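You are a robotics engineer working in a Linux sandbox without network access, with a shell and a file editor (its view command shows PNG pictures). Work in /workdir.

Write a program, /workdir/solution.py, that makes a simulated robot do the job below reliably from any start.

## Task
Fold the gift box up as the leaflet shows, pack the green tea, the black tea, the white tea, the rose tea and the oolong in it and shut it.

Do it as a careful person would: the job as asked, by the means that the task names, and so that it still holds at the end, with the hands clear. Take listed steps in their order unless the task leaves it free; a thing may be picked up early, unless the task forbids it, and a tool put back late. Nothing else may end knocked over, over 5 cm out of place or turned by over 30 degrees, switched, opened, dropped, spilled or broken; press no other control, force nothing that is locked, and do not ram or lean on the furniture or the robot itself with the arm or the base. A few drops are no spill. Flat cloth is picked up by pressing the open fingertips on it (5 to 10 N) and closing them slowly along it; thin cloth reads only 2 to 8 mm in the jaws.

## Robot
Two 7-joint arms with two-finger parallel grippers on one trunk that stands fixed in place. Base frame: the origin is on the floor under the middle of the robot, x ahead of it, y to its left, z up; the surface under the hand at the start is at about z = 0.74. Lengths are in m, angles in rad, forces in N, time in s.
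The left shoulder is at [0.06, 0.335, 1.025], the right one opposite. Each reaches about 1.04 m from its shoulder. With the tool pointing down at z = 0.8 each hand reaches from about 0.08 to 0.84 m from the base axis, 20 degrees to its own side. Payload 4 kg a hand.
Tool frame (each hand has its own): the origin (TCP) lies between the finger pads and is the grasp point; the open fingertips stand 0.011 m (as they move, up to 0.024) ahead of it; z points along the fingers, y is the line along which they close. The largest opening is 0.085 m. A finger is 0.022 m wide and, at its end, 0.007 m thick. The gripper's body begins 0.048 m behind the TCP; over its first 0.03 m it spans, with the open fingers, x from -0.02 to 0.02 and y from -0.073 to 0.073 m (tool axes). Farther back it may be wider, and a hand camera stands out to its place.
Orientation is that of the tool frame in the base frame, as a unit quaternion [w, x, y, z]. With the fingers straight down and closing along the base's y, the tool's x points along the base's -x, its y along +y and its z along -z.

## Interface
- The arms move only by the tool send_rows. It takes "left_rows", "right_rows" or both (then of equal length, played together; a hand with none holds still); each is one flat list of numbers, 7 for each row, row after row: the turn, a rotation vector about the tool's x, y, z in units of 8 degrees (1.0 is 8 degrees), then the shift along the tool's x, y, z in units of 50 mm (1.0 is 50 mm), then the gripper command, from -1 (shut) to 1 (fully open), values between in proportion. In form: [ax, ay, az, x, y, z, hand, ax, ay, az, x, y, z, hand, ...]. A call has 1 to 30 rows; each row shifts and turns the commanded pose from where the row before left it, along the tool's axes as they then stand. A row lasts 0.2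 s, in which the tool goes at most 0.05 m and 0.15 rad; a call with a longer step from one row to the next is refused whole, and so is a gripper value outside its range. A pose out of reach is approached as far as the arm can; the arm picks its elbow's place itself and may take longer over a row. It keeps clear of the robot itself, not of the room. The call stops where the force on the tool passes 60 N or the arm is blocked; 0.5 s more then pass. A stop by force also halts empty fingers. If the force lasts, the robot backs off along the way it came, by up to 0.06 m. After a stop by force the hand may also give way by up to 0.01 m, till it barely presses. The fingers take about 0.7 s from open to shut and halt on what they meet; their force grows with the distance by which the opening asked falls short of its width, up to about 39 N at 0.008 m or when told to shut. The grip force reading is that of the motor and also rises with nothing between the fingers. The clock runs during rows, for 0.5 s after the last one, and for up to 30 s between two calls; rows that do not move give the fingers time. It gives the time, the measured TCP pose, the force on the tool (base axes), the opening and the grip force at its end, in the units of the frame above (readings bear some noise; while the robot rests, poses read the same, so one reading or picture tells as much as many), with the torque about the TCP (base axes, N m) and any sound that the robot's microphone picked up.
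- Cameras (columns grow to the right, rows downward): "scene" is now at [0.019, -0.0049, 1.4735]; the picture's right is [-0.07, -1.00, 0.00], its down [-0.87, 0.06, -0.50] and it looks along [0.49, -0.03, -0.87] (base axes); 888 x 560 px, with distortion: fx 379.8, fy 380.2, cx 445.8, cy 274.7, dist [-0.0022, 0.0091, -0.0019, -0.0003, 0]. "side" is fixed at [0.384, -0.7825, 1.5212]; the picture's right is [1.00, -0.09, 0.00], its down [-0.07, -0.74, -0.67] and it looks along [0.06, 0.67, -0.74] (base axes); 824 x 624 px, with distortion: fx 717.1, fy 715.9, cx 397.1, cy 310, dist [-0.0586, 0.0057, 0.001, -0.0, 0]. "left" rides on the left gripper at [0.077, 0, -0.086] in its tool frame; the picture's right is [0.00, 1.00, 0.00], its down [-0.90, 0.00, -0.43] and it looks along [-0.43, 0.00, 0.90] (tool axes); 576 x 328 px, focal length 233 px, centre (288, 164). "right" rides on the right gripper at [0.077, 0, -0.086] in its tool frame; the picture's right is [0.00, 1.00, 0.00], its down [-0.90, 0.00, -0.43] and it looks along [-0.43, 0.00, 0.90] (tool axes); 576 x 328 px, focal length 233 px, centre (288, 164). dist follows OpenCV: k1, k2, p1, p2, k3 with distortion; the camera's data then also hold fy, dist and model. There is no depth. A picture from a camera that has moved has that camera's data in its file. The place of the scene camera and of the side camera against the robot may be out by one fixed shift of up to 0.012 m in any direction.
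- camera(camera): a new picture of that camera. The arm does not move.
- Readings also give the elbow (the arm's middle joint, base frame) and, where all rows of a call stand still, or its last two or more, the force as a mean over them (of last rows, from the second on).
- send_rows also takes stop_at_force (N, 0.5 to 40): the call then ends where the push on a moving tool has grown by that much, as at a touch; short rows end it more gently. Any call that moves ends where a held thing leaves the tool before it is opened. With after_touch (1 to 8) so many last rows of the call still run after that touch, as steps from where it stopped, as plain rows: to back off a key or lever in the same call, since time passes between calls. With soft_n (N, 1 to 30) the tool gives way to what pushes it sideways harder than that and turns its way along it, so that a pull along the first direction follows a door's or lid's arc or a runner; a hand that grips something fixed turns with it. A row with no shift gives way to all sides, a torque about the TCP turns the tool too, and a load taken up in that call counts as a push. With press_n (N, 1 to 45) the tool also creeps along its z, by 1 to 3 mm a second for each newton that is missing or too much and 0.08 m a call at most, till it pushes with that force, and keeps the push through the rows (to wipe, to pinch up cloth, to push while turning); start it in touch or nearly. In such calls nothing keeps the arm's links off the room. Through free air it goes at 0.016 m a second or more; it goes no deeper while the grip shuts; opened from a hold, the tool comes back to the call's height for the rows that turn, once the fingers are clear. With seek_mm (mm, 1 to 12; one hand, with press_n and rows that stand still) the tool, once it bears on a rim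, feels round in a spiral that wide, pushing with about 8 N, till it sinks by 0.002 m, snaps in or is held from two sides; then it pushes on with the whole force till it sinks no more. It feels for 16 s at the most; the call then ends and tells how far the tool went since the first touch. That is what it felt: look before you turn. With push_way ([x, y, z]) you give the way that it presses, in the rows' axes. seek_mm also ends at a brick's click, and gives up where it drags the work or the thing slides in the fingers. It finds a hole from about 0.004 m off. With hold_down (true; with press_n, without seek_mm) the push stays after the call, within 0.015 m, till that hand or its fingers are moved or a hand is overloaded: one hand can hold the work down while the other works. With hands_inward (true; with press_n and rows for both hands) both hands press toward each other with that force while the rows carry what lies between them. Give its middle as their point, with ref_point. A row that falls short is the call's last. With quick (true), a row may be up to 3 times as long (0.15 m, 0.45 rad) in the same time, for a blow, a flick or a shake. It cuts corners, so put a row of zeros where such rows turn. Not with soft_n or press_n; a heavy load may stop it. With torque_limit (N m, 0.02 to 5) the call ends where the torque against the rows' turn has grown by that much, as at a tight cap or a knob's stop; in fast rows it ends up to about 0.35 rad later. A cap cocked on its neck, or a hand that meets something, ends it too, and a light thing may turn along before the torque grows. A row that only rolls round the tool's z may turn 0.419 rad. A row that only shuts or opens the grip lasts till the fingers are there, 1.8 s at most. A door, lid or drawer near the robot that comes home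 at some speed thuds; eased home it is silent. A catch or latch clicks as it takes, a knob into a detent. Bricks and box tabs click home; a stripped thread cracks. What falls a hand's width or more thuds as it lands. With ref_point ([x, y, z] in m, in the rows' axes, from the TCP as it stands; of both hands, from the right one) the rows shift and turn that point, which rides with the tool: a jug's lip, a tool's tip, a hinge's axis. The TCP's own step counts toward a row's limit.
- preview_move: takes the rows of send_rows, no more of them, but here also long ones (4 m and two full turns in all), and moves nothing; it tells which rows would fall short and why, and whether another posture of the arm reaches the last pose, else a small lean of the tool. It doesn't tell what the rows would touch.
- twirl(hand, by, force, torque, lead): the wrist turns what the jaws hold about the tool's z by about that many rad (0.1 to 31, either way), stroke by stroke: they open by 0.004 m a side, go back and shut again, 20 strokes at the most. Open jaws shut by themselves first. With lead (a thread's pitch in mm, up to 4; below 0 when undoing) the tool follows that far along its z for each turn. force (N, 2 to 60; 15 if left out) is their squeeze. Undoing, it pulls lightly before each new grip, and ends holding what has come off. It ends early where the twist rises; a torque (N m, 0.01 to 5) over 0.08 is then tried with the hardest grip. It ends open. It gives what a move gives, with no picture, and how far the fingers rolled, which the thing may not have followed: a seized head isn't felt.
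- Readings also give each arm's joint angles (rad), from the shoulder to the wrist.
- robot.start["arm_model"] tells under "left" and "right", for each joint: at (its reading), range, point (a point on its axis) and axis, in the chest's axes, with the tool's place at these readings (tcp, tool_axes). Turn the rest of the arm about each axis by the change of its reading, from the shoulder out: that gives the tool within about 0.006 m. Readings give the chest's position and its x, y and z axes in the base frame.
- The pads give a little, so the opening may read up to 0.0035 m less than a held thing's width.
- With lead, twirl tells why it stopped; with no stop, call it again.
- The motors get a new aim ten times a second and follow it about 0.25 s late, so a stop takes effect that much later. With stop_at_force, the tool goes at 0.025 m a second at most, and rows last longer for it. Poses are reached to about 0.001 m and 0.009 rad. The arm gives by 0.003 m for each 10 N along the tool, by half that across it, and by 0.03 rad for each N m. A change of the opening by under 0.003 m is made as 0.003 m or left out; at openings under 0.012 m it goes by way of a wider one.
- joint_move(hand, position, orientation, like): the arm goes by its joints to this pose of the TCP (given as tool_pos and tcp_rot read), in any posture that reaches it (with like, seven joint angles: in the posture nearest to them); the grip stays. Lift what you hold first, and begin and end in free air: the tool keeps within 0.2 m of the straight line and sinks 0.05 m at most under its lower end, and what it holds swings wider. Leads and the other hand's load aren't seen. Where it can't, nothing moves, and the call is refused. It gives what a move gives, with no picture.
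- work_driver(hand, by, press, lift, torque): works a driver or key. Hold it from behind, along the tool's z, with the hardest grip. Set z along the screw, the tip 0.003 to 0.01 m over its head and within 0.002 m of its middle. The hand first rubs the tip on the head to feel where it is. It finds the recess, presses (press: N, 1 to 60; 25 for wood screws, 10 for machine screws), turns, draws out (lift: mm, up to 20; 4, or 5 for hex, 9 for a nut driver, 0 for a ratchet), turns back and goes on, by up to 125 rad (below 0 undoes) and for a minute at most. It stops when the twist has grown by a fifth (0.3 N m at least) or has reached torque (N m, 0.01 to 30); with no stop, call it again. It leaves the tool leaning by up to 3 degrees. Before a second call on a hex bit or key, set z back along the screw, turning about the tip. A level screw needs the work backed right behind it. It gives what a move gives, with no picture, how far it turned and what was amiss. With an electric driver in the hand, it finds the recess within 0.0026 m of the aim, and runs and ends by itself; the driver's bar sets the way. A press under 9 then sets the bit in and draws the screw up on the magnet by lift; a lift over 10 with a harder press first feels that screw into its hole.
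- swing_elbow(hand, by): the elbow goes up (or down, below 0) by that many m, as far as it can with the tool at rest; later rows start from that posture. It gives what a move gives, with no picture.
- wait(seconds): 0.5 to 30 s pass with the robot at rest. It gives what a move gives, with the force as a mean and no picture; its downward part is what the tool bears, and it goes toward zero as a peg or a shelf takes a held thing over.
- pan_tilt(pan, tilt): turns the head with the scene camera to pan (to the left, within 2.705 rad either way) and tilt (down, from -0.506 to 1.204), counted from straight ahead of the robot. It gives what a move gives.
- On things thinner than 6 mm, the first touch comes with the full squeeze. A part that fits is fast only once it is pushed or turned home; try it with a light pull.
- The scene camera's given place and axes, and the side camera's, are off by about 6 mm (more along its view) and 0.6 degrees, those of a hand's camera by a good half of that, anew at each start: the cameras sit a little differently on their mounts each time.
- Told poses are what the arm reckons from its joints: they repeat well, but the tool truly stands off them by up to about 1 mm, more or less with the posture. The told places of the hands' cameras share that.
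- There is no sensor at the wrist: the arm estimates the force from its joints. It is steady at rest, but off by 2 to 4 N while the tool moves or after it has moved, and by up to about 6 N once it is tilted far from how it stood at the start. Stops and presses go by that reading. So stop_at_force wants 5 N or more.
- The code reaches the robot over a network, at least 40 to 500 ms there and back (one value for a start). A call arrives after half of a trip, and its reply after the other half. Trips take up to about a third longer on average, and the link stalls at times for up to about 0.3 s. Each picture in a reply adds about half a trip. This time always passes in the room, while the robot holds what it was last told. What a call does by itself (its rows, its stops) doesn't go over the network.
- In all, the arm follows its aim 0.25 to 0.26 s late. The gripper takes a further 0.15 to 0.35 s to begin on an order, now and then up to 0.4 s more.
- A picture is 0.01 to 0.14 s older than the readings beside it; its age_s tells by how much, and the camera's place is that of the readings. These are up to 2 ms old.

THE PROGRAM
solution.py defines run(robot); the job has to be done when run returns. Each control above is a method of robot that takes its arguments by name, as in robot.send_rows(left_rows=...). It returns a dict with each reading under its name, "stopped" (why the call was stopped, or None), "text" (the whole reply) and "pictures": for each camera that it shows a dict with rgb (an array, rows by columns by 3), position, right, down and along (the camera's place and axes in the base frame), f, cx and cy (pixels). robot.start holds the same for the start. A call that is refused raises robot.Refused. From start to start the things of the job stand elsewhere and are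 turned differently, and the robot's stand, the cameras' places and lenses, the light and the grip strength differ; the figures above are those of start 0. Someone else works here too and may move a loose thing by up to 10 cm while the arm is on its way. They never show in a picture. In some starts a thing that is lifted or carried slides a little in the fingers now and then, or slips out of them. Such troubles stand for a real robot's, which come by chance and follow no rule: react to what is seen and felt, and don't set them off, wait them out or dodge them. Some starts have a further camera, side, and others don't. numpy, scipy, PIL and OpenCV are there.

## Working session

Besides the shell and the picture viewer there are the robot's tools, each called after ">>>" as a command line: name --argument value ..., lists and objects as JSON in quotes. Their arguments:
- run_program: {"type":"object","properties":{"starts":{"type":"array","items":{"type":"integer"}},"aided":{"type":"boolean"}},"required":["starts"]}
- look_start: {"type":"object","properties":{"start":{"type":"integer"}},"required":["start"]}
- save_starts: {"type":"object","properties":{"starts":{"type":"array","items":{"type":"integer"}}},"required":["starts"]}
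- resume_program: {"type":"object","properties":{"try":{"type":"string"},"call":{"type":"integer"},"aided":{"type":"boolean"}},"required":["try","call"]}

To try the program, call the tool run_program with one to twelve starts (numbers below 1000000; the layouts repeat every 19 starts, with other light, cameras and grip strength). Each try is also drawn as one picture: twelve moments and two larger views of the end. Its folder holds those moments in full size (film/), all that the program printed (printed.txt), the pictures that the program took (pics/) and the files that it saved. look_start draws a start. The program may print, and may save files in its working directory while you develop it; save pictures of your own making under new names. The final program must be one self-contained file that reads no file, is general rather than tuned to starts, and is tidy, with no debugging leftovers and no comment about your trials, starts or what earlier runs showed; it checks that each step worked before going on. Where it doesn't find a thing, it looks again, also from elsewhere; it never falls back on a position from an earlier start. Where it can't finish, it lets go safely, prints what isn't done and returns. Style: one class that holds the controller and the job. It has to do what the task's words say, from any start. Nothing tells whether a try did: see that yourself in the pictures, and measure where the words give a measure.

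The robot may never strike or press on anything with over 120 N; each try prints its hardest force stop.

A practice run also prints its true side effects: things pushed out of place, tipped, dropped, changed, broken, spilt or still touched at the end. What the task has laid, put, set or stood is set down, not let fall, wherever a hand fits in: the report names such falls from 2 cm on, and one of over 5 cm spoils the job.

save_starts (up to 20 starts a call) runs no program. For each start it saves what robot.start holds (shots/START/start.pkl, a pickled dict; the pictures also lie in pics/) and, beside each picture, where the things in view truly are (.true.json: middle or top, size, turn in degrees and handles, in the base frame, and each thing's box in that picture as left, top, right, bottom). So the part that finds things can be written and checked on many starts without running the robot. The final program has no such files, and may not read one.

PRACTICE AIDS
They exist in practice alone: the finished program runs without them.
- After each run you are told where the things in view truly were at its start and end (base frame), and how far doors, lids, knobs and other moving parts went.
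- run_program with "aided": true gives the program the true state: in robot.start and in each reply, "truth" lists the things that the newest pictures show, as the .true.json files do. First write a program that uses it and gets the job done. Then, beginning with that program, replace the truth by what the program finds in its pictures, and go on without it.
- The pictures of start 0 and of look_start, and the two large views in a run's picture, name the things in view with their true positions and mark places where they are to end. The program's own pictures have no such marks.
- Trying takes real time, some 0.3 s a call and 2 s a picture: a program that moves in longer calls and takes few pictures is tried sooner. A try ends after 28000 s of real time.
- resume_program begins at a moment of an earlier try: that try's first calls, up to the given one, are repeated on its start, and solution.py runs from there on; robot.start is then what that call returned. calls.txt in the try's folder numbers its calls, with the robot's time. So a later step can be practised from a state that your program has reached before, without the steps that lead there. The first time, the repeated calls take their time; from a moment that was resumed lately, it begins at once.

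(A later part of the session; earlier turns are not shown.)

```bash
cd /workdir; cat v/head.py; cat v/see.py
```

```text
"""Fold the gift box up from its flat blank, pack the five teas in it and shut it.

Lengths are in mm and angles in degrees.  The box frame has its origin on the table under the
middle of the box's floor, with u toward the lid, v to the left and z up.  A pose of the box or
of a tea is (x, y, yaw) in the base frame.
"""
import re
from collections import namedtuple
from contextlib import suppress
from functools import partial
from math import dist
from types import SimpleNamespace

import cv2
import numpy as np
from scipy.spatial.transform import Rotation, Slerp

HANDS = ("left", "right")
SIGN = {"left": 1, "right": -1}
OTHER = {"left": "right", "right": "left"}
SHOULDER = {hand: np.array([60.0, 335 * SIGN[hand], 1025]) for hand in HANDS}
WRIST = 305             # from the TCP back to the wrist
REACH = (260, 712)      # how near to its shoulder, and how far from it, a wrist can go
POSTURE = {"left": (-1.0, 0.9, -1.1, 1.9, -0.3, 0.9, 1.9),     # rad; joints of a parked arm, elbow out
           "right": (-1.3, 1.3, -1.5, 1.7, 0.3, 1.2, 1.4)}
OPEN = 85               # widest opening of the jaws
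TIP_RADIUS = 6          # the shut fingertips are round across the jaws
TABLE = 740.0
HALF = 1.4              # half the card's thickness; the creases lie at this height

HEAD_TILT = 1.05        # rad; shows the whole table
BOX_Y = -55.0           # the box is worked on to the right of the camera's pole
FLAP_X = 378.0          # from here the right hand reaches the far edge of the lid's flap
PACK_X = 420.0          # here both hands have room to pack the box and to shut it

# Colour of each tea's carton against its label: log brightness, log red/green, log blue/green.
TEAS = {"green tea": (-0.33, -0.3, -0.3), "black tea": (-1.1, 0.0, 0.02), "white tea": (0.05, -0.02, 0.0),
        "rose tea": (-0.17, 0.22, 0.08), "oolong": (-0.4, 0.4, -0.7)}
TINT_WEIGHT = np.float32((0.6, 1.5, 1))
TEA_WIDTH, TEA_HEIGHT = 44, 17
TEA_RIM = np.array([(u, v, TEA_HEIGHT) for u in range(-22, 23, 11) for v in range(-22, 23, 11)
                    if 22 in (abs(u), abs(v))], float)
# How a tea may lie: the height of its top, and half the sides of the rectangles that show on it.
LIES = {"face up": (TEA_HEIGHT, [(22, 22), (9, 19)]), "face down": (TEA_HEIGHT, [(22, 22)]),
        "on edge": (TEA_WIDTH, [(8.5, 22)])}
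Tea = namedtuple("Tea", "x y yaw lie score")
FAINT, SURE = 0.25, 0.75    # scores of a tea's match: the least that counts, and one that ends a search
SLOTS = ((35, 53), (35, -53), (-29, 53), (-29, -53), (3, 0))    # (u, v) of the teas in the box


def across(half):
    """Outline that is symmetric about the u axis, from its left half."""
    return half + [(u, -v) for u, v in half[::-1]]


# Panels of the blank: the panel each hangs on, and its convex outline (u, v) when flat.
# The edge from the last corner back to the first lies on its crease.
PANELS = {
    "floor": (None, across([(-81.5, 91.5), (81.5, 91.5)])),
    "front wall": ("floor", across([(-81.5, 92), (-124.5, 92)])),
    "wall top": ("front wall", across([(-124.5, 88.7), (-131.2, 88.7)])),
    "inner wall": ("wall top", across([(-131.2, 88.7), (-172.1, 85.9)])),
    "back wall": ("floor", across([(81.5, 91), (124.5, 91)])),
    "lid": ("back wall", across([(124.5, 86.6), (278, 86.6)])),
    "flap": ("lid", across([(278, 82.5), (313.3, 70.3)])),
}
for _hand in HANDS:
    for _name, _parent, _outline in (
            ("side", "floor", [(-78.3, 91.5), (-78.3, 134.5), (78.3, 134.5), (78.3, 91.5)]),
            ("front ear", _hand + " side",
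             [(-78.3, 94), (-133.7, 94), (-133.7, 122.6), (-113.6, 132.6), (-78.3, 132.6)]),
            ("back ear", _hand + " side",
             [(78.3, 94), (129.2, 94), (129.2, 122.6), (109.2, 132.6), (78.3, 132.6)]),
            ("wing", "lid", [(131, 86.6), (134.4, 96.6), (141.2, 104.7), (153.1, 113.3),
                             (170, 122), (258.3, 122), (272.2, 86.6)])):
        PANELS[f"{_hand} {_name}"] = (_parent, [(u, v * SIGN[_hand]) for u, v in _outline])
LID = list(PANELS).index("lid")
LID_PRINT = np.array([(201 + 70 * np.cos(a), 70 * np.sin(a), 0) for a in np.arange(16) * np.pi / 8])
BLANK_MIDDLE = 64       # u of the flat blank's centre of area
WING_GRIP = (215, 122)  # (u, v) on the blank's edge; the wings stay flat the longest
EDGE_GRIPS = ((64, 134.5), (0, 134.5), (-60, 134.5), (-152, 87.3), WING_GRIP)

# What the pictures are fitted with: the box's pose, the angle at each panel's crease, and the turn
# and shift by which each camera sits off its told place.
CAMERAS = ("scene", "left", "right")
UNKNOWNS = ["x", "y", "yaw", *PANELS, *(f"{camera} {k}" for camera in CAMERAS for k in range(6))]
POSE, ANGLES, MOUNTS = slice(0, 3), slice(3, 3 + len(PANELS)), slice(3 + len(PANELS), None)
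MOUNT_PLAY = np.array([0.6] * 3 + [8, 8, 12] + ([0.35] * 3 + [3.5] * 3) * 2)
CUT = 255               # label of what is not red in a drawing of the box: cut edges and print


def cos_sin(angle):
    return np.cos(np.radians(angle)), np.sin(np.radians(angle))


def turn(axis, angle):
    """Rotation matrix about a unit axis."""
    return Rotation.from_rotvec(np.radians(angle) * np.asarray(axis, float)).as_matrix()


def yawed(angle):
    c, s = cos_sin(angle)
    return np.array([[c, -s, 0], [s, c, 0], [0, 0, 1]])


def wrapped(angle, period=360):
    return (angle + period / 2) % period - period / 2


def hand_down(camera=180, tilt=0, toward=0):
    """Orientation of a hand that points down, with its camera at one azimuth and its top tilted
    toward another."""
    return turn(yawed(toward)[:, 1], tilt) @ yawed(camera) @ np.diag([1, -1, -1])


def finger_length(opening):
    """How far the fingertips stand ahead of the TCP."""
    return np.sqrt(57.5 ** 2 - (opening / 2 - 5.7) ** 2) - 32.8


def on_panel(angle, radius, off=HALF):
    """(out, up) from a crease on the table to a point of a panel raised by that angle; off is
    counted from the middle of the card toward its outer face."""
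    c, s = cos_sin(angle)
    return radius * c + off * s, HALF + radius * s - off * c


def placed(pose, points):
    """Base-frame place of points given in the frame of a pose."""
    return np.asarray(points, float) @ yawed(pose[2]).T + [pose[0], pose[1], TABLE]


def seen_from(pose, points):
    """Base-frame points in the frame of a pose."""
    return (np.asarray(points, float) - [pose[0], pose[1], TABLE]) @ yawed(pose[2])


class GiftBoxJob:
    """Controller for both arms and the cameras, and the job itself."""

    def __init__(self, robot):
        self.robot = robot
        self.reply = robot.start
        self.aim = {hand: (*self.measured(hand), OPEN) for hand in HANDS}
        self.carrying = False
        self.pose = np.zeros(3)                     # of the box
        self.place = np.array([0, BOX_Y, 0])        # where the step in hand needs the box
        self.angle = dict.fromkeys(PANELS, 0.0)     # of each panel at its crease
        self.teas = {}                              # pose of each tea
        self.dropped = {}                           # where each tea that may have tumbled left the hand
        self.labels = [[] for _ in CAMERAS]         # colours of the teas' labels as each camera saw them
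        self.empty = []                             # places where a close look showed no tea
        self.table_edge = None
        self.doubted = None                         # pose of the box that a close look called in doubt
        self.clicks = 0
        self.locked = False                         # whether the front wall is known to be pressed home
        self.mounts = np.zeros((len(CAMERAS), 6))
        self.rim = self.trace_rim()

    # ------------------------------------------------------------------ model of the box

    @staticmethod
    def trace_rim():
        """The edges of all panels of the flat blank, and points along them."""
        outlines = [np.array(outline, np.float32) for _, outline in PANELS.values()]
        edges, points = [], []
        for panel, corners in enumerate(outlines):
            for a, b in zip(corners, np.roll(corners, -1, 0)):
                length = np.linalg.norm(b - a)
                normal = np.array([b[1] - a[1], a[0] - b[0]]) / length
                normal *= np.sign(normal @ (a - corners.mean(0)))
                beyond = ((a + b) / 2 + normal / 2).tolist()
                cut = all(cv2.pointPolygonTest(other, beyond, False) < 0 for other in outlines)
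                edges.append((panel, [(*a, 0), (*b, 0), (*b, 2 * HALF), (*a, 2 * HALF)], (*normal, 0), cut))
                count = max(1, int(length / 5))
                for along in (np.arange(count) + 0.5) / count:
                    u, v = a + along * (b - a)
                    if not (u < -170 and 28 < abs(v) < 72):     # the tabs are not modelled
                        points.append((panel, (u, v, HALF), (*normal, 0)))
        columns = [np.array(column) for column in (*zip(*edges), *zip(*points))]
        return SimpleNamespace(**dict(zip(
            ("edge_panel", "edge_quad", "edge_normal", "edge_cut", "panel", "point", "normal"), columns)))

    def state(self):
        return np.concatenate([self.pose, list(self.angle.values()), self.mounts.ravel()])

    def adopt(self, state):
        self.pose = np.array([*state[:2], wrapped(state[2])])
        self.angle.update(zip(PANELS, state[ANGLES]))
        self.mounts = state[MOUNTS].reshape(-1, 6).copy()

    @staticmethod
    def panel_frames(state):
        """Rotations and shifts that take the panels from the flat blank to the base frame."""
        frames = {"floor": (yawed(state[2]), placed(state[POSE], (0, 0, 0)))}
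        for (name, (parent, outline)), angle in zip(PANELS.items(), state[ANGLES]):
            if parent:
                (u0, v0), (u1, v1), (u2, v2) = outline[0], outline[1], outline[-1]
                axis = np.array([u2 - u0, v2 - v0, 0]) / np.hypot(u2 - u0, v2 - v0)
                bend = turn(axis * np.sign(axis[0] * (v1 - v0) - axis[1] * (u1 - u0)), angle)
                pivot = np.array([u0, v0, HALF])
                rot, shift = frames[parent]
                frames[name] = (rot @ bend, shift + rot @ (pivot - bend @ pivot))
        return tuple(np.array(part) for part in zip(*frames.values()))

    def rim_points(self, state):
        """Points along the panels' edges, with the outward normals of edge and inner face."""
        rots, shifts = (part[self.rim.panel] for part in self.panel_frames(state))
        return (np.einsum("nij,nj->ni", rots, self.rim.point) + shifts,
                np.einsum("nij,nj->ni", rots, self.rim.normal), rots[:, :, 2])

    # ------------------------------------------------------------------ seeing

    def take(self, camera):
        return self.view_of(camera, self.robot.camera(camera=camera)["pictures"][camera])

    @staticmethod
    def view_of(camera, picture):
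        """A picture with what is worked out from it once: how red it is, and, at twice its size,
        how far each pixel speaks for or against a face of the card."""
        rgb = np.asarray(picture["rgb"], np.float32)
        excess = rgb[..., 0] - rgb[..., 1]
        red = excess / (rgb[..., 0] + rgb[..., 1] + 6)
        card = np.clip((cv2.resize(red, None, fx=2, fy=2) - 0.31) / 0.1, -1, 1)
        return SimpleNamespace(
            index=CAMERAS.index(camera), picture=picture, rgb=rgb, excess=excess, red=red, card=card,
            origin=1000 * np.array(picture["position"]),
            axes=np.array([picture["right"], picture["down"], picture["along"]]))

    @staticmethod
    def project(view, points, state):
        mount = state[MOUNTS].reshape(-1, 6)[view.index]
        seen = ((points - view.origin) @ view.axes.T + mount[3:]) @ turn(mount[:3], 1).T
        depth = np.maximum(seen[..., 2], 20)
        x, y = seen[..., 0] / depth, seen[..., 1] / depth
        lens = view.picture
        if "dist" in lens:
            k1, k2, p1, p2, k3 = lens["dist"]
            r2 = x * x + y * y
            gain = 1 + r2 * (k1 + r2 * (k2 + r2 * k3))
            x, y = (x * gain + 2 * p1 * x * y + p2 * (r2 + 2 * x * x),
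                    y * gain + 2 * p2 * x * y + p1 * (r2 + 2 * y * y))
        return np.stack([lens["f"] * x + lens["cx"], lens.get("fy", lens["f"]) * y + lens["cy"]], -1)

    @staticmethod
    def sample(image, pixels, outside=np.nan, how=cv2.INTER_LINEAR):
        return cv2.remap(image, pixels.astype(np.float32), None, how, borderValue=(outside,) * 3)

    def draw(self, view, state, frames):
        """Labels of the box as a camera would see it, at twice the picture's size: each face has
        the number of its panel plus one."""
        def drawn(points):
            return np.round(16 * (2 * self.project(view, points, state) + 0.5)).astype(np.int32)

        rim, (rots, shifts) = self.rim, frames
        quads = np.einsum("nij,nkj->nki", rots[rim.edge_panel], rim.edge_quad) + shifts[rim.edge_panel, None]
        pixels = drawn(quads)
        sight = view.origin - quads[:, 0]
        facing = np.einsum("nij,nj,ni->n", rots[rim.edge_panel], rim.edge_normal, sight) > 0
        edges = [np.flatnonzero(rim.edge_panel == panel) for panel in range(len(PANELS))]
        centres = np.array([quads[own].mean((0, 1)) for own in edges])
        order = np.lexsort((-np.linalg.norm(centres - view.origin, axis=1), centres[:, 2] > TABLE + 5))
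        labels = np.zeros(view.card.shape, np.uint8)
        for panel in order.tolist():
            own = edges[panel]
            for edge in own[facing[own]]:
                cv2.fillConvexPoly(labels, pixels[edge], CUT if rim.edge_cut[edge] else panel + 1, shift=4)
            corner = 3 if rots[panel][:, 2] @ sight[own[0]] > 0 else 0
            cv2.fillConvexPoly(labels, pixels[own, corner], panel + 1, shift=4)
            if panel == LID and not corner:
                cv2.fillConvexPoly(labels, drawn(LID_PRINT @ rots[panel].T + shifts[panel]), CUT, shift=4)
        return labels

    def overlap(self, views, state):
        """How well the faces of the box cover what is red in the pictures, and nothing else."""
        frames, total = self.panel_frames(state), 0
        for view in views:
            faces = cv2.inRange(self.draw(view, state, frames), 1, CUT - 1)
            total += cv2.mean(view.card, faces)[0] * cv2.countNonZero(faces)
        return total

    def scan(self, views, state, name, values):
        """The state with one unknown set to the value that fits best."""
        trials = np.tile(state, (len(values) + 1, 1))
        trials[1:, UNKNOWNS.index(name)] = values
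        return max(trials, key=lambda trial: self.overlap(views, trial))

    def find_edges(self, view, state, reach):
        """Where the red faces end in a picture, up to reach pixels from where they should."""
        points, normals, faces = self.rim_points(state)
        side = np.sign(((view.origin - points) * faces).sum(1))[:, None]
        points = points + HALF * side * faces
        pixels = self.project(view, points, state)
        along = self.project(view, points + np.cross(faces, normals), state) - pixels
        out = along[:, ::-1] * (1, -1) / (np.linalg.norm(along, axis=1, keepdims=True) + 1e-9)
        out *= np.sign(((self.project(view, points + normals, state) - pixels) * out).sum(1))[:, None]

        def across_edge(steps):
            return pixels[:, None] + np.array(steps)[:, None] * out[:, None]

        labels = self.sample(self.draw(view, state, self.panel_frames(state)),
                             2 * across_edge([-1.5, 1.2, 2.5, 4]) + 0.5, 0, cv2.INTER_NEAREST)
        steps = np.arange(-reach - 2, reach + 2.1, 0.5)
        excess, red = (self.sample(image, across_edge(steps)) for image in (view.excess, view.red))
        due = ((labels[:, 0] == self.rim.panel + 1) & np.isin(labels[:, 1:], (0, CUT)).all(1)
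               & np.isfinite(excess).all(1))
        drop = np.nan_to_num(excess[:, :-4] - excess[:, 4:])
        rows, steepest = np.arange(len(drop))[:, None], drop.argmax(1)[:, None]
        near = np.clip(steepest, 2, drop.shape[1] - 3) + np.arange(-2, 3)
        weight = np.maximum(drop[rows, near] - drop[rows, steepest] / 2, 1e-9)
        offset = (weight * steps[2:-2][near]).sum(1) / weight.sum(1)
        inner, outer = red[rows[:, 0], near[:, 0]], red[rows[:, 0], near[:, 4] + 4]
        found = due & (near[:, 2] == steepest[:, 0]) & (inner > 0.27) & (inner - outer > 0.16)
        return SimpleNamespace(due=due.sum(), found=found, side=side[found], out=out[found],
                               pixels=(pixels + offset[:, None] * out)[found])

    def refine(self, views, state, spread, reaches=(6, 3, 2)):
        """Fit the outline of the box to the pictures; spread tells how far each unknown may be off.
        Gives the state and the share of the outline that the pictures bear out."""
        prior, free = state, np.flatnonzero(spread)
        for reach in reaches:
            seen = [self.find_edges(view, state, reach) for view in views]

            def misses(trial):
                points, _, faces = self.rim_points(trial)
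                return np.concatenate([
                    ((self.project(view, (points[edges.found] + HALF * edges.side * faces[edges.found]), trial)
                      - edges.pixels) * edges.out).sum(1) for view, edges in zip(views, seen)])

            miss = misses(state)
            slopes = np.stack([misses(state + 1e-3 * np.eye(len(state))[k]) - miss for k in free], 1) / 1e-3
            change = np.zeros(len(free))
            for _ in range(6):
                weight = 1 / (1 + ((miss + slopes @ change) / (reach / 4)) ** 2) ** 2
                change = -np.linalg.solve(
                    slopes.T @ (slopes * weight[:, None]) + np.diag(spread[free] ** -2.0),
                    slopes.T @ (weight * miss) + (state - prior)[free] / spread[free] ** 2)
            state = state.copy()
            state[free] += change
        return state, (np.abs(misses(state)) < 0.8).sum() / max(1, sum(edges.due for edges in seen))

    def top_view(self, view, corner, size, cell, height):
        """A picture redrawn as seen from above: rows go along x and columns along y from a corner."""
        x, y = (start + cell * np.arange(length // cell) for start, length in zip(corner, size))
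        points = np.stack([*np.meshgrid(x, y, indexing="ij"), np.full((len(x), len(y)), TABLE + height)], -1)
        return self.sample(view.rgb, self.project(view, points, self.state()), 0)

    def find_blank(self, view):
        """State with the flat blank on the largest red patch of the table, or None."""
        corner, cell = np.array([100, -600]), 4
        rgb = self.top_view(view, corner, (850, 1200), cell, 2 * HALF)
        red = (rgb[..., 0] - rgb[..., 1] > 0.3 * (rgb[..., 0] + rgb[..., 1] + 6)).astype(np.uint8)
        count, _, stats, centres = cv2.connectedComponentsWithStats(red)
        if count < 2 or stats[1:, 4].max() * cell ** 2 < 60000:
            return None
        centre = corner + cell * centres[1 + stats[1:, 4].argmax()][::-1]
        trials = np.tile(self.state(), (120, 1))
        trials[:, 2] = np.arange(-180, 180, 3)
        trials[:, :2] = centre - BLANK_MIDDLE * np.transpose(cos_sin(trials[:, 2]))
        return max(trials, key=lambda trial: self.overlap([view], trial))

    def find_table_edge(self, view):
        """x of the table's front edge, where its colour ends on both sides of the blank."""
        colour = np.log(self.top_view(view, (120, -480), (300, 960), 2, 0) + 4)
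        step = np.linalg.norm(colour[4:] - colour[:-4], axis=2)
        rows = np.flatnonzero(np.median(step, axis=1) > 0.15)
        if not len(rows):
            raise RuntimeError("the table's edge is not in view")
        return 120 + 2 * rows[-1] + 2

    def colours_from_above(self, view, corner, size, cell, height):
        """Log brightness, red/green and blue/green in a window of the table, and its pixels' places."""
        red, green, blue = np.log(self.top_view(view, corner, size, cell, height + 1) + 8).transpose(2, 0, 1)
        return np.dstack([green, red - green, blue - green]), corner + cell * np.dstack(np.indices(red.shape))

    @staticmethod
    def mean_colour(colour, cell, yaw, *patches):
        """Mean colour of some rectangles (u, v, du, dv) that lie round each pixel, turned by yaw."""
        grid = cell * np.arange(-(32 // cell), 32 // cell + 1)
        (x, y), (c, s) = np.meshgrid(grid, grid, indexing="ij"), cos_sin(yaw)
        kernel = sum(np.clip((du - abs(c * x + s * y - u)) / cell + 0.5, 0, 1)
                     * np.clip((dv - abs(c * y - s * x - v)) / cell + 0.5, 0, 1) for u, v, du, dv in patches)
        return cv2.filter2D(colour, -1, (kernel / kernel.sum()).astype(np.float32))

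    @staticmethod
    def tea_score(rims, bands, tint):
        """How much like a tea a place looks, given the steps of colour at its four sides and its
        tint at some spots."""
        edges = np.linalg.norm(rims, axis=3)
        edges /= edges + 0.15
        miss = np.linalg.norm((bands - np.float32(tint)) * TINT_WEIGHT, axis=3).max(0)
        return edges.min(0) + edges.mean(0) - 2 * np.maximum(miss, 0.12)

    def rule_out(self, scores, colour, places):
        """Spoil the scores of places at the picture's border, off the table, on the lid, or twice
        found empty."""
        span = 78 // int(round(places[1, 0, 0] - places[0, 0, 0]))
        unseen = cv2.blur(np.float32(colour[..., 0] < 2.1), (span, span)) > 0.03
        refuted = sum(np.linalg.norm(places - place, axis=2) < 20 for place in self.empty) > 1
        depth = places[..., 0] - self.table_edge
        u, v = np.moveaxis((places - self.pose[:2]) @ yawed(self.pose[2])[:2, :2], 2, 0)
        scores[..., unseen | (depth < 0) | (depth > 470) | ((abs(u - 200) < 115) & (abs(v) < 105)) | refuted] = -9
        return scores

    def find_teas(self, view, corner, size, cell, turn_step):
        """The teas in a window of the table: each is a bright label between two bands of its
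        colour, with an edge on all four sides."""
        colour, places = self.colours_from_above(view, corner, size, cell, TEA_HEIGHT)
        table = np.median(colour[colour[..., 1] < 0.5], axis=0)
        scores, labels, found = [], [], {}
        for yaw in range(0, 180, turn_step):
            mean = partial(self.mean_colour, colour, cell, yaw)
            label = mean((0, 0, 8, 16))
            bands = [mean((u, -12, 3.5, 6), (u, 12, 3.5, 6)) - label for u in (-17, 17)]
            rims = [mean((20 * k, 0, 2, 19)) - mean((24 * k, 0, 2, 19)) for k in (-1, 1)]
            rims += [mean((-16, 20 * k, 5, 2), (16, 20 * k, 5, 2))
                     - mean((-16, 24 * k, 5, 2), (16, 24 * k, 5, 2)) for k in (-1, 1)]
            dull = (2 * np.clip(table[0] - 0.1 - label[..., 0], 0, 1)
                    + np.linalg.norm(label[..., 1:] - table[1:], axis=2))
            scores.append([self.tea_score(rims, bands, tint) - dull for tint in TEAS.values()])
            labels.append(label)
        scores = self.rule_out(np.array(scores), colour, places)
        for _ in TEAS:
            turns, kind, row, column = np.unravel_index(scores.argmax(), scores.shape)
            name = list(TEAS)[kind]
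            if scores.max() > 0.72 - 0.7 * np.linalg.norm(TEAS[name] * TINT_WEIGHT):
                if scores.max() > SURE:
                    self.labels[view.index].append(labels[turns][row, column])
                found[name] = Tea(*places[row, column], turns * turn_step, "face up", scores.max())
                scores[:, :, np.linalg.norm(places - places[row, column], axis=2) < 36] = -9
            scores[:, kind] = -9
        return found

    def find_tumbled(self, view, name, centre, radius):
        """The best match near a point for a tea whose label does not show."""
        return max((self.find_plain(view, name, lie, centre, radius) for lie in ("face down", "on edge")),
                   key=lambda tea: tea.score)

    def find_plain(self, view, name, lie, centre, radius):
        """The best match for a plain rectangle of a tea's colour; it scores a little less than a tea
        with a label."""
        height, [(du, dv)] = LIES[lie]
        colour, places = self.colours_from_above(
            view, np.subtract(centre, radius + 32), (2 * radius + 64,) * 2, 2, height)
        tint = TEAS[name] + np.median(self.labels[view.index] or sum(self.labels, []), axis=0)
        scores = []
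        for yaw in range(0, 180, 10):
            mean = partial(self.mean_colour, colour, 2, yaw)
            bands = [mean((u * du, v * dv, du / 4, dv / 4)) for u in (-0.6, 0, 0.6) for v in (-0.6, 0, 0.6)]
            rims = [mean((k * (du - 2), 0, 2, dv - 3)) - mean((k * (du + 2), 0, 2, dv - 3)) for k in (-1, 1)]
            rims += [mean((0, k * (dv - 2), du - 3, 2)) - mean((0, k * (dv + 2), du - 3, 2)) for k in (-1, 1)]
            scores.append(self.tea_score(rims, bands, tint) - 0.2)
        scores = self.rule_out(np.array(scores), colour, places)
        scores[:, np.linalg.norm(places - centre, axis=2) > radius] = -9
        for other in self.teas.keys() - {name}:
            scores[:, np.linalg.norm(places - self.teas[other][:2], axis=2) < 25] = -9
        turns, row, column = np.unravel_index(scores.argmax(), scores.shape)
        return Tea(*places[row, column], 10 * turns, lie, scores.max())

    def fit_tea(self, view, tea):
        """The pose of a tea made exact by the edges of its top and of its label."""
        height, rectangles = LIES[tea.lie]
        along, steps = np.linspace(-0.8, 0.8, 7), np.arange(-6, 6.1, 0.75)
        probes = np.array([[[(k * (du + side), a * dv, height) for a in along] for side in (-1, 1)]
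                           for du, dv in rectangles for k in (-1, 1)]
                          + [[[(a * du, k * (dv + side), height) for a in along] for side in (-1, 1)]
                             for du, dv in rectangles for k in (-1, 1)])
        trials = [np.add(tea[:3], (x, y, yaw)) for x in steps for y in steps for yaw in range(-8, 9, 2)]
        points = np.array([placed(trial, probes.reshape(-1, 3)) for trial in trials])
        colour = np.log(self.sample(view.rgb, self.project(view, points, self.state()), 0) + 8)
        inner, outer = colour.reshape(len(trials), *probes.shape).mean(3).transpose(2, 0, 1, 3)
        return trials[np.sqrt(np.linalg.norm(inner - outer, axis=2)).sum(1).argmax()]
```

```bash
cd /workdir; cat runs/104_start60/printed.txt; ls runs/104_start60/pics | grep png | awk -F_ '{printf "%s_%s ",$1,$2}' | sed 's/.png//g' | cut -c1-3000; echo; head -40 runs/104_start60/calls.txt
```

```text
pack the rose tea: the jaws have missed the rose tea
pack the rose tea: the box seems to have moved
pack the rose tea: the box seems to have moved
pack the rose tea: the box seems to have moved
pack the rose tea: the box seems to have moved
pack the rose tea: the box seems to have moved
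pack the rose tea: the box seems to have moved
pack the rose tea: the box seems to have moved
Stopped: could not pack the rose tea. Not done: packing the teas, shutting the box.
000_left 000_right 000_scene 000_side 004_scene 006_left 009_left 011_right 014_right 016_scene 017_left 018_right 019_scene 023_left 025_left 038_left 041_left 054_left 056_left 068_scene 069_left 070_right 073_left 074_right 082_scene 083_left 084_right 086_left 089_left 092_right 094_right 097_scene 098_left 099_right 101_left 102_right 118_scene 119_left 120_right 122_right 124_left 138_scene 139_left 140_right 142_right 143_left 163_scene 164_left 165_right 167_left 168_right 187_scene 188_left 189_right 191_left 192_right 212_scene 213_left 214_right 216_left 217_right 256_scene 257_left 258_right 260_left 261_right 276_scene 277_left 278_right 280_right 281_left 296_scene 297_left 298_right 300_right 306_scene 307_left 308_right 310_left 311_right 324_scene 325_left 326_right 328_left 329_right 339_scene 340_left 341_right 343_right 348_scene 349_left 350_right 353_left 355_left 363_scene 364_left 365_right 368_left 370_left 378_scene 379_left 380_right 383_left 385_left 393_scene 394_left 395_right 398_right 400_right 408_scene 409_left 410_right 413_right 415_right 423_scene 424_left 425_right 428_right 430_right 438_scene 439_left 440_right 442_right 448_scene 449_left 450_right 453_right 455_right 463_scene 464_left 465_right 467_right 473_scene 474_left 475_right 478_right 480_right 488_scene 489_left 490_right 492_right 495_scene 496_left 497_right 499_right 502_scene 503_left 504_right 506_right 509_scene 510_left 511_right 513_right 516_scene 517_left 518_right 520_right 523_scene 524_left 525_right 527_right 530_scene 531_left 532_right 534_right 537_scene 538_left 539_right 546_scene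 547_left 548_right 

1 3.9 s send_rows
2 5.3 s pan_tilt
3 5.6 s camera
4 9.1 s send_rows
5 9.4 s camera
6 13.6 s send_rows
7 13.9 s camera
8 17.9 s send_rows
9 18.2 s camera
10 22.4 s send_rows
11 22.7 s camera
12 25.6 s send_rows
13 26.0 s camera
14 26.4 s camera
15 26.9 s camera
16 28.2 s camera
17 33.5 s send_rows
18 34.9 s send_rows
19 35.2 s camera
20 37.0 s send_rows
21 37.4 s camera
22 39.4 s send_rows
23 41.8 s send_rows
24 43.2 s send_rows
25 44.8 s send_rows
26 47.6 s send_rows
27 48.6 s send_rows
28 52.0 s send_rows
29 55.3 s send_rows
30 56.7 s send_rows
31 57.0 s camera
32 58.8 s send_rows
33 59.1 s camera
34 61.2 s send_rows
35 63.4 s send_rows
36 64.7 s send_rows
37 66.3 s send_rows
38 68.8 s send_rows
39 69.8 s send_rows
40 73.0 s send_rows
```

```bash
cd /workdir; cat v/motion.py; cat v/fold.py
```

```text
    # ------------------------------------------------------------------ moving

    def measured(self, hand):
        w, x, y, z = self.reply[hand + "_tcp_rot"]
        return (1000 * np.array(self.reply[hand + "_tool_pos"]),
                Rotation.from_quat([x, y, z, w]).as_matrix())

    def opening(self, hand):
        return 1000 * self.reply[hand + "_grip_width"]

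    def force(self, hand):
        """Force on the hand, in the axes of the box."""
        return np.array(self.reply[hand + "_force"]) @ yawed(self.pose[2])

    def at(self, point, rot, opening=0, rows=1, offset=(0, 0, 0), frame=None):
        """Waypoint that puts the middle of the fingertips, or a point offset from it in the
        tool's axes, at a point of the box frame (or of another one)."""
        frame = self.pose if frame is None else frame
        rot = yawed(frame[2]) @ rot
        lead = np.array([0, 0, finger_length(opening)]) + offset
        return placed(frame, point) - rot @ lead, rot, opening, rows

    def ball_at(self, centre, rot, rows=1):
        """Waypoint for the centre of the shut fingertips' rounding."""
        return self.at(centre, rot, 0, rows, offset=(0, 0, -TIP_RADIUS))

    def still(self, hand, seconds):
        return (*self.aim[hand], round(seconds / 0.2))

    def plan(self, hand, way, step):
        """Rows that lead through the waypoints, each with the aim at which it ends."""
        place, rot, _ = self.aim[hand]
        rows = []
        for goal, goal_rot, opening, least in way:
            spin = Rotation.from_matrix(rot.T @ goal_rot).as_rotvec(degrees=True)
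            count = int(np.ceil(max(least, np.linalg.norm(goal - place) / step,
                                    np.linalg.norm(spin) / 8) - 1e-6))
            shift = (goal - place) / count
            for _ in range(count):
                row = [*(spin / count / 8), *(shift @ rot / 50), 2 * opening / OPEN - 1]
                place = place + shift
                rot = rot @ Rotation.from_rotvec(spin / count, degrees=True).as_matrix()
                rows.append((row, (place, rot, opening)))
        return rows

    def move(self, ways, step=45):
        """Play the waypoints of one or both hands; raises RuntimeError if they fall short."""
        plans = {hand: self.plan(hand, way, step) for hand, way in ways.items()}
        length = max(map(len, plans.values()))
        for rows in plans.values():
            row, aim = rows[-1]
            rows += [([0] * 6 + row[6:], aim)] * (length - len(rows))
        for first in range(0, length, 30):
            self.reply = self.robot.send_rows(**{
                hand + "_rows": [float(x) for row, _ in rows[first:first + 30] for x in row]
                for hand, rows in plans.items()})
            why = self.reply["stopped"]
            self.clicks += str(self.reply.get("heard")).count("click")
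            if not why and "out of reach" not in self.reply["text"]:
                for hand, rows in plans.items():
                    self.aim[hand] = rows[first:first + 30][-1][1]
                continue
            row = re.search(r"row (\d+)", why or "")
            index = min(first + (int(row.group(1)) - 1 if row else 0), length - 1)
            rest = {hand: [(*aim, 1) for _, aim in plans[hand][index:]] if hand in plans
                    else [self.still(hand, 0.2)] for hand in HANDS}
            for hand in HANDS if why else plans:
                self.aim[hand] = (*self.measured(hand), rest[hand][0][2])
            if why and "left the tool" in why and not self.carrying:
                return self.move(rest, step)    # only a panel has slid off a finger
            raise RuntimeError(why or "a pose is out of reach")

    def go(self, hand, *way, step=45):
        self.move({hand: way}, step)

    def swing(self, hand, goal):
        """Waypoints to a goal in free air: the wrist turns the way that it has room for, and passes
        in front of its shoulder."""
        def azimuth(rot):
            middle = 180 + 135 * SIGN[hand]
            upright = Rotation.align_vectors([[0, 0, -1]], [rot[:, 2]])[0].as_matrix() @ rot
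            return middle + wrapped(np.degrees(np.arctan2(upright[1, 0], upright[0, 0])) - middle)

        place, rot, _ = self.aim[hand]
        start, end = azimuth(rot), azimuth(goal[1])
        rots = [rot, goal[1]] if abs(end - start) < 120 else [rot, hand_down((start + end) / 2), goal[1]]
        turns = Slerp(np.linspace(0, 1, len(rots)), Rotation.from_matrix(rots))
        way = []
        for part in (0.25, 0.5, 0.75):
            spot, rot = place + part * (goal[0] - place), turns(part).as_matrix()
            while np.linalg.norm(spot - WRIST * rot[:, 2] - SHOULDER[hand]) < REACH[0] + 10:
                spot[0] += 5
            way.append((spot, rot, goal[2], 1))
        return way + [goal]

    def approach(self, goals):
        """Bring hands through free air to the waypoints from which their work begins."""
        self.move({hand: self.swing(hand, goal) for hand, goal in goals.items()})
        for hand in goals:
            self.trim(hand)

    def trim(self, hand):
        """Draw the aim of a free hand halfway to its reading, since the sum of many rows drifts."""
        (place, rot, opening), (read_place, read_rot) = self.aim[hand], self.measured(hand)
        rot = Rotation.from_matrix([rot, read_rot]).mean().as_matrix()
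        self.aim[hand] = ((place + read_place) / 2, rot, opening)

    @staticmethod
    def parked(hand):
        """Waypoint high at the hand's own side, from where its camera looks at the box."""
        side = SIGN[hand]
        return np.array([450, BOX_Y + 275 * side, 960]), hand_down(180 + 90 * side, 58, 90 * side), OPEN, 1

    def park(self):
        rises = {}
        for hand, (place, rot, opening) in self.aim.items():
            if place[2] < TABLE + 130:
                rises[hand] = [(np.array([*place[:2], TABLE + 130]), rot, opening, 1)]
        if rises:
            with suppress(RuntimeError):    # a stretched arm rises only part of the way
                self.move(rises)
        with suppress(RuntimeError):        # a twisted arm gets there only by its joints
            self.approach({hand: self.parked(hand) for hand in HANDS})
        for hand in HANDS:
            if self.is_twisted(hand) or dist(self.aim[hand][0], self.parked(hand)[0]) > 10:
                self.park_by_joints(hand)

    def is_twisted(self, hand):
        """Whether a free arm has its elbow inward or its wrist flipped over."""
        return np.abs(np.subtract(self.reply[hand + "_joint angles"], POSTURE[hand])).max() > 1.8

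    def park_by_joints(self, hand):
        place, rot, _, _ = self.parked(hand)
        x, y, z, w = Rotation.from_matrix(rot).as_quat().tolist()
        with suppress(self.robot.Refused):
            self.reply = self.robot.joint_move(hand=hand, position=(place / 1000).tolist(),
                                               orientation=[w, x, y, z], like=list(POSTURE[hand]))
            self.aim[hand] = (*self.measured(hand), OPEN)

    def back_off(self):
        """After a move has fallen short, let go and draw both hands back along their fingers."""
        for hand in HANDS:
            place, rot = self.measured(hand)
            opening = min(OPEN, self.opening(hand) + 15)
            with suppress(RuntimeError):
                self.go(hand, (place, rot, opening, 4), (place - 60 * rot[:, 2], rot, opening, 3))

    def hold_down(self, hand, u, v, rot, force, shove=(0, 0)):
        """Press the card on the table with the shut fingertips, with a set sideways force too."""
        self.go(hand, self.at((u, v, 8), rot), self.at((u, v, 8), rot), step=25)
        free = self.force(hand)
        point = np.array([u, v, 4.3 - force / 2.4])
        for attempt in range(4):
            self.go(hand, self.at(point, rot, rows=1 if attempt else 3))
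            excess = self.force(hand) - free - (-shove[0], -shove[1], force)
            if np.abs(excess).max() < 3:
                break
            point += np.clip(excess / (1.5, 1.5, 2.3), -6, 6)

    # ------------------------------------------------------------------ folding

    def crease(self, u, v, outward, camera):
        """Makers of waypoints in the upright plane across a crease that lies on the table: out is
        the distance beyond the crease, and tilt leans the hand's top outward."""
        normal = yawed(outward)[:, 0]

        def spot(out, up):
            return np.array([u, v, up]) + out * normal

        def rot(tilt):
            return hand_down(camera, tilt, outward)

        def pad(out, up, tilt, opening=OPEN, rows=1):
            offset = (0, np.sign(rot(tilt)[:, 1] @ normal) * opening / 2, 0)
            return self.at(spot(out, up), rot(tilt), opening, rows, offset)

        def tip(out, up, tilt, rows=1):
            return self.at(spot(out, up), rot(tilt), 0, rows)

        def ball(angle, radius, tilt, depth=0, rows=1):
            centre = spot(*on_panel(angle, radius, HALF + TIP_RADIUS - depth))
            return self.ball_at(centre, rot(tilt), rows)

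        return SimpleNamespace(pad=pad, tip=tip, ball=ball)

    def catch_edge(self, hand, crease, width, preload, attempt):
        """Set the outer finger of the open jaws on the table, more firmly at each attempt, and its
        pad against a panel's edge."""
        low = -2 - attempt
        self.go(hand, crease.pad(width + 7, 5, 5, rows=2), crease.pad(width + 7, low, 5, rows=2),
                crease.pad(width - preload, low, 5, rows=3), step=30)

    def fold_over(self, hand, panel, u, v, width, top, preload, attempt):
        """Fold a side or a wing so far inward that it springs back to upright."""
        side, holder = SIGN[hand], OTHER[hand]
        crease = self.crease(u, side * v, 90 * side, 180)
        hold = (u, -25 * side if "wing" in panel else -5 * side)
        lean = hand_down(180, 28, -90 * side)
        flat = self.angle[panel] < 22
        self.begin({holder: self.at((*hold, 70), lean),
                    hand: crease.pad(width + 7, 60, 5) if flat else crease.tip(width + 14, 60, 30)})
        self.hold_down(holder, *hold, lean, 42, (0, 7 * side))
        if flat:
            self.catch_edge(hand, crease, width, preload, attempt)
            self.go(hand, *(crease.pad(*on_panel(a, width - preload * min(1, (100 - a) / 60)), 5 + a / 4)
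                            for a in np.linspace(10, 76, 7)))
            self.go(hand, crease.pad(width + 5, 24, 25), crease.pad(width + 12, 42, 30),
                    crease.tip(width + 14, 42, 30, 4))
        lever = 0.7 * width
        self.go(hand, crease.tip(width + 10, 3, 30, 2), crease.tip(width - 2, 3, 30))
        self.go(hand, *(crease.ball(a, lever, 30, 2.8) for a in np.linspace(45, top, 8)),
                crease.ball(top, lever, 30, 2.8, rows=20))
        self.go(hand, *(crease.ball(a, lever, 30) for a in np.linspace(top - 15, 65, 5)),
                crease.tip(30, 65, 10))

    def fold_side(self, hand, attempt):
        self.fold_over(hand, hand + " side", 0, 91.5, 43, 158, 14 + 2 * attempt, attempt)

    def fold_wing(self, hand, attempt):
        self.fold_over(hand, hand + " wing", 212, 86.6, 34.4, 156 + 6 * attempt, 17 + 2 * attempt, attempt)

    def fold_ears(self, hand, attempt):
        """Sweep both ears of a side inward and pinch each back against the side, so that it
        springs to square; then set the side upright."""
        side, holder = SIGN[hand], OTHER[hand]
        lean, down = hand_down(180, 28, -90 * side), hand_down()
        ends = [end for end, name in ((-1, " front ear"), (1, " back ear"))
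                if not self.ear_is_in(hand + name)]

        def jaws(end, u, v, z, opening=40, rows=1):
            point = (end * (78.3 + u), side * (v + opening / 2), z)
            return self.at(point, down, opening, rows)

        self.begin({holder: self.at((0, -5 * side, 70), lean),
                    hand: jaws(ends[0] if ends else 1, 36, 145, 60)})
        self.hold_down(holder, 0, -5 * side, lean, 25)
        pinch = 14 - attempt
        for end in ends:
            self.go(hand, jaws(end, 36, 145, 60))
            self.go(hand, *(jaws(end, *point) for point in (
                (36, 145, 22), (37, 120, 22), (38, 100, 9), (36, 75, 9), (28, 66, 9), (-22, 66, 12))), step=20)
            self.go(hand, *(jaws(end, -22, 92 - gap, 14, gap, rows)
                            for gap, rows in ((30, 2), (20, 2), (pinch, 14))))
            self.go(hand, jaws(end, -22, 66, 14, rows=3), jaws(end, 5, 66, 20), jaws(end, 22, 66, 22),
                    jaws(end, 22, 66, 60), step=20)
        tilted = hand_down(180, 15, 90 * side)
        self.go(hand, *(self.at((0, side * v, z), tilted, rows=rows) for v, z, rows in (
            (120, 62, 1), (120, 30, 1), (95, 30, 3), (95, 30, 2), (120, 30, 1), (120, 62, 1))))

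    def on_front(self, angles, radius, v, rot, depth=0, rows=1):
        """Waypoint with the shut fingertips on the outer face of the inner wall, given the angles
        of the front wall, the wall top and the inner wall."""
        point = np.array([-81.5, HALF])
        for total, length in zip(np.cumsum(angles), (43, 6.7, radius)):
            c, s = cos_sin(total)
            point += length * np.array([-c, s])
        point -= (HALF + TIP_RADIUS - depth) * np.array([s, c])
        return self.ball_at((point[0], v, point[1]), rot, rows)

    def crease_front(self, attempt):
        """Bend the inner wall up while the front wall lies flat, so that it stands as a hook."""
        lean = hand_down(270, 35, 0)
        crease = self.crease(-124.5, 0, 180, 90)
        width, preload = 46.5, 9 + 2 * attempt
        self.begin({"left": self.at((0, 0, 65), lean), "right": crease.pad(width + 7, 60, 5)})
        self.hold_down("left", 0, 0, lean, 38, (-5, 0))
        self.catch_edge("right", crease, width, preload, attempt)
        self.go("right", *(crease.pad(*on_panel(a, width - preload), min(5, 10 - a / 4))
                           for a in (10, 20, 30, 40, 50, 55)))
        self.go("right", crease.pad(width + 5, 22, 10), crease.pad(width + 18, 30, 20),
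                crease.tip(width + 20, 34, 20, 4))
        self.go("left", self.at((0, 0, 30), lean), self.at((-102, 0, 70), lean))
        self.hold_down("left", -102, 0, lean, 30)

        def rot(bend):
            return hand_down(90, 27 + 0.11 * bend, 180)

        def push(bend, depth, rows):
            return self.on_front((0, bend, 15), 35.5 - bend / 10, 0, rot(bend), depth, rows)

        self.go("right", self.ball_at((-185, 0, 9), hand_down(90, 20, 180)),
                self.ball_at((-165, 0, 9), rot(10), 2))
        self.go("right", *(push(bend, 3.9, 2) for bend in (25, 45, 65, 85, 100)), push(100, 3.9, 3))
        self.go("right", *(push(bend, 0, 1) for bend in (80, 60, 35)), crease.tip(55, 20, 22),
                crease.tip(60, 70, 20))
        self.go("left", self.at((-102, 0, 30), lean), self.at((-60, 0, 70), lean))

    def roll_front(self, attempt):
        """Raise the front wall with the right hand and roll the inner wall over the ears with the
        left; then the right pinches the two walls together and the left presses the tabs home."""
        lean, roller, presser = hand_down(270, 35, 0), hand_down(270, 40, 0), hand_down(180, 45, 90)
        crease = self.crease(-81.5, -30, 180, 90)
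        self.begin({"left": self.at((0, 10, 65), lean), "right": crease.pad(92, 70, 25)})
        self.hold_down("left", 15, 0, lean, 30, (-3, 0))
        raised = self.angle["front wall"]
        if raised < 20:
            self.go("right", crease.pad(86, 35, 33, rows=2), crease.pad(68, 14, 33, rows=2),
                    crease.pad(56, 4.5, 33, rows=2), crease.pad(50, 3.3, 33, rows=2),
                    crease.pad(45, 1.5, 33, rows=2), crease.pad(40, 1, 33, rows=2))
            if np.linalg.norm(self.measured("right")[0] - self.aim["right"][0]) > 16:
                raise RuntimeError("the finger does not get under the front wall")
        else:
            out, up = on_panel(raised - 15, 39)
            self.go("right", crease.pad(out + 40, up + 40, 36), crease.pad(out + 12, up, 36, rows=2))
        self.go("right", *(crease.pad(*on_panel(a, radius), 33 + 0.12 * a, rows=3) for a, radius in (
            (12, 39), (25, 38), (40, 37), (55, 36), (70, 36), (87, 36)) if a > raised - 15))

        def outer(*stages):
            for stage in stages:
                self.go("right", crease.pad(*stage))

        def press(z, rows=1):
            return self.ball_at((-78, 72, z + TIP_RADIUS), presser, rows)

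        outer((0.5, 36, 45, 40, 6), (0.5, 36, 35, 37, 2), (0.5, 36, 25, 36, 2), (0.5, 35, 14, 35, 2))
        self.go("left", self.at((5, 15, 50), lean), self.on_front((87, 88, 15), 28, 15, roller, -14),
                self.on_front((87, 88, 15), 28, 15, roller, 4.4, 3))
        outer((1, 35, 5, 55, 3))
        for bend, depth in ((30, 3.3), (45, 3.9), (58, 4.4)):
            self.go("left", self.on_front((90, 92, bend), 28, 15, roller, depth, 2))
        outer((3, 35, 0, 50, 2), (3, 4.5, 0, 50, 4), (2, 4.5, 0, 36, 2), (1.5, 4.5, 0, 28, 2), (1.5, 5, 0, 24, 2))
        self.go("left", self.ball_at((-30, 15, 35), roller, 2), self.ball_at((-15, 25, 70), lean),
                self.ball_at((0, 100, 75), presser), press(62))
        self.clicks = 0
        outer((1.5, 6, 0, 20, 2))
        self.pinch_front(crease)
        outer((1.5, 3, 0, 5, 3))
        self.go("left", press(54))
        for z in (39, 34, 30):
            self.go("left", press(z, 4))
            for gap in (10, 5):     # easing the pinch lets the inner wall slip down
                if self.clicks < 2:
                    outer((1.5, 3, 0, gap, 5))
            if self.clicks >= 2:
                break
        self.locked = self.clicks >= 2
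        outer((3, 3, 0, 14, 4))
        self.go("left", press(40, 2))
        outer((30, 6, 0, 75, 5), (30, 65, 0, 75, 2))
        self.go("left", press(70, 3))

    def pinch_front(self, crease):
        """Squeeze the inner wall against the front wall low down, again and again till its tabs have
        scraped over the floor to their slots."""
        place, rot, _, _ = crease.pad(1.5, 7, 0, 9.5)
        for _ in range(6):
            self.go("right", (place, rot, 0, 10))
            if self.opening("right") < 11.5:
                return
            self.go("right", (place, rot, self.opening("right") + 4, 3))
        raise RuntimeError("the inner wall does not come down")

    def lock_front(self, attempt):
        """Pinch a front wall together whose tabs have not clicked, and press it home."""
        crease = self.crease(-81.5, -30, 180, 90)
        self.begin({"right": crease.pad(12, 70, 0, 50)})
        self.go("right", crease.pad(12, 5, 0, 50), crease.pad(3, 5, 0, 36, 3), step=20)
        self.pinch_front(crease)
        self.go("right", crease.pad(9, 7, 0, 24, 4), crease.pad(9, 70, 0, 24))
        self.press_front(attempt)

    def press_front(self, attempt):
        """Press on the top of the front wall, and feel that it has gone all the way down."""
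        down = hand_down()
        self.begin({"right": self.at((-78, 0, 70), down)})
        self.go("right", self.at((-78, 0, 52), down), self.at((-78, 0, 32 - 4 * attempt), down, rows=8))
        self.locked = self.measured("right")[0][2] - finger_length(0) < TABLE + 47.5
        self.go("right", self.at((-78, 0, 70), down, rows=2))

    def drag_tray(self):
        """Take the front wall in the right hand and slide the tray to its place."""
        down = hand_down(90)
        self.begin({"right": self.at((-78, 0, 70), down, 40)})
        self.go("right", self.at((-78, 0, 25), down, 40), self.at((-78, 0, 25), down, 7, 5), step=25)
        self.pose, self.locked = self.place.copy(), False
        self.go("right", self.at((-78, 0, 25), down, 7, 4), step=20)
        self.go("right", self.at((-78, 0, 25), down, 40, 4), self.at((-78, 0, 80), down, 40))

    def fold_flap(self, attempt):
        """Fold the lid's flap in only so far that it stays springy: its spring holds the lid shut."""
        lean = hand_down(180, 25, 180)
        crease = self.crease(278, 0, 0, 90)
        width, preload = 33, 17 + 2 * attempt
        self.begin({"left": self.at((160, 0, 70), lean), "right": crease.pad(width + 8, 70, 5)})
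        self.hold_down("left", 160, 0, lean, 42, (7, 0))
        self.catch_edge("right", crease, width + 1, preload + 1, attempt)
        self.go("right", *(crease.pad(*on_panel(a, width - preload * min(1, (130 - a) / 90)), 5)
                           for a in np.linspace(10, 76, 7)))
        self.go("right", *(crease.pad(*on_panel(a, width - 6), 5, rows=rows)
                           for a, rows in ((90, 1), (105, 1), (120, 1), (120, 15))))
        self.go("right", crease.pad(15, 24, 5), crease.pad(32, 24, 5), crease.pad(32, 70, 5))

    def raise_back(self, attempt):
        """Hold the tray by its front wall and swing the back wall up by the lid's flap."""
        grip, lean = np.array([-78, 48, 27.0]), hand_down(270, 40, 90)
        back = -lean[:, 2]

        def by_flap(wall, pull, opening=0, up=0, out=0, rows=1):
            c, s = cos_sin(wall)
            crease = np.array([81.5, 0, HALF]) + (196.5 + pull) * np.array([c, 0, s])
            tilt = turn((0, 1, 0), -0.48 * wall)
            return self.at(crease + tilt @ (out, 0, 12 + up), tilt @ hand_down(90), opening, rows)

        start = max(0, self.angle["back wall"] + 0.78 * self.angle["lid"])
        self.begin({"left": self.at(grip + 70 * back, lean, 30), "right": by_flap(start, 0, 50, 90, 7)})
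        self.go("left", self.at(grip, lean, 30), self.at(grip, lean, 7, 4), step=30)
        self.place[0] = PACK_X
        self.pose, self.locked = self.place.copy(), False
        self.move({"left": [self.at(grip, lean, 7, 4)], "right": [by_flap(start, 0, 50, 60, 7, 4)]}, step=20)
        self.go("right", by_flap(start, 0, 50, out=7), by_flap(start, 0, rows=5), step=30)
        self.go("right", *(by_flap(wall, 4) for wall in (start, *range(10, 91, 10), 98, 107) if wall >= start))
        self.go("right", self.still("right", 3))
        self.go("right", *(by_flap(wall, 2) for wall in range(95, 54, -10)), by_flap(48, 1),
                by_flap(48, 1, 40, rows=4), by_flap(48, 1, 40, 50))
        self.go("left", self.at(grip, lean, 20, 4), self.at(grip + 110 * back, lean, 20))

    def shut_lid(self, attempt):
        """Draw the lid down with the rear finger of the open right hand while the front finger
        tucks the flap in; the left hand keeps the tray from sliding, first in front, then behind."""
        front_rot = turn((1, 0, 0), -25) @ hand_down(180, 26, 180)
        round_rot, back_rot = hand_down(180, 10, 90), hand_down(180, 35, 90)
        stop = np.array([-83.5, 10, 22]) + 11 * front_rot[:, 0]

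        def on_lid(wall, lid, distance):
            c, s = cos_sin(wall + lid)
            return (np.array([81.5, 0]) + on_panel(wall, 43, 0)
                    + distance * np.array([c, s]) + HALF * np.array([s, -c]))

        def rear(point, tilt, opening, rows=1):
            return self.at((point[0], -15, point[1]), hand_down(90, tilt, 180), opening, rows,
                           offset=(0, opening / 2, 0))

        def behind_lid(wall, lid, gap=0, up=0):
            point = on_lid(wall, lid, 154.5) - (0, 24) if wall + lid < 92 else on_lid(wall, lid, 130)
            return rear(point + (gap, up), 0, 66)

        def clamp(ajar, flap, press, rows):
            out, up = on_panel(flap, 20)
            out += 153.5 - 129
            return rear(on_lid(90, 90 - ajar, 129 - press), np.degrees(np.arctan2(up, out)) - ajar,
                        np.hypot(out, up), rows)

        wall, lid = self.angle["back wall"], self.angle["lid"] + 2
        high = behind_lid(wall, lid, 18, 70)
        self.approach({"right": (high[0] + (0, -190, 0), *high[1:])})
        self.begin({"left": self.at(stop + (-10, 0, 60), front_rot), "right": high})
        self.move({"left": [self.at(stop + (-6, 0, 0), front_rot), self.at(stop, front_rot)],
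                   "right": [behind_lid(wall, lid, 18)]})
        self.go("right", *(behind_lid(a, lid) for a in np.linspace(wall, max(wall, 80), 6)))
        self.go("right", *(behind_lid(90, max(a, lid - 5)) for a in (5, 12, 20, 28, 36)))
        self.go("right", *(rear(on_lid(90, max(a, lid - 5), 131), 0, 58) for a in (44, 52, 60)))
        self.go("left", self.at(stop + (-15, 10, 4), front_rot),
                self.at((-125, 60, 30), turn((1, 0, 0), -15) @ hand_down(180, 12, 180)),
                self.at((-110, 140, 50), round_rot))
        self.move({"right": [rear(on_lid(90, 68, 131), 0, 58, 3)],
                   "left": [self.at((105, 150, 70), round_rot)]})
        self.go("left", self.at((105, -10, 70), back_rot), self.at((103, -10, 26), back_rot),
                self.at((94, -10, 26), back_rot, rows=2))
        self.go("right", rear(on_lid(90, 73, 129), 8, 58, 2), clamp(17, 45, 0, 3))
        self.move({"right": [clamp(17, a, 4.5 * (a - 60) / 43, 2) for a in (60, 75, 90, 103)],
                   "left": [self.at((89.5, -10, 26), back_rot, rows=8)]})
        self.go("right", *(clamp(ajar, 103, 4.5, 2) for ajar in (14, 11, 9)))
        for ajar in (7, 5, 3, 1, 0):
            point = on_lid(90, 90 - ajar, 126.8 - 0.2 * ajar)
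            self.move({"right": [rear(point, np.degrees(np.arcsin((point[1] - 48.5) / 31)), 31, 2)],
                       "left": [self.at((94 - 0.75 * max(ajar - 3, 0), -10, 26), back_rot, rows=2)]})
        self.go("right", self.still("right", 3), rear((-45, 60), 0, 31, 4), rear((-45, 110), 0, 31))
        self.go("left", self.at((110, -10, 26), back_rot, rows=3), self.at((110, 60, 110), back_rot))
```

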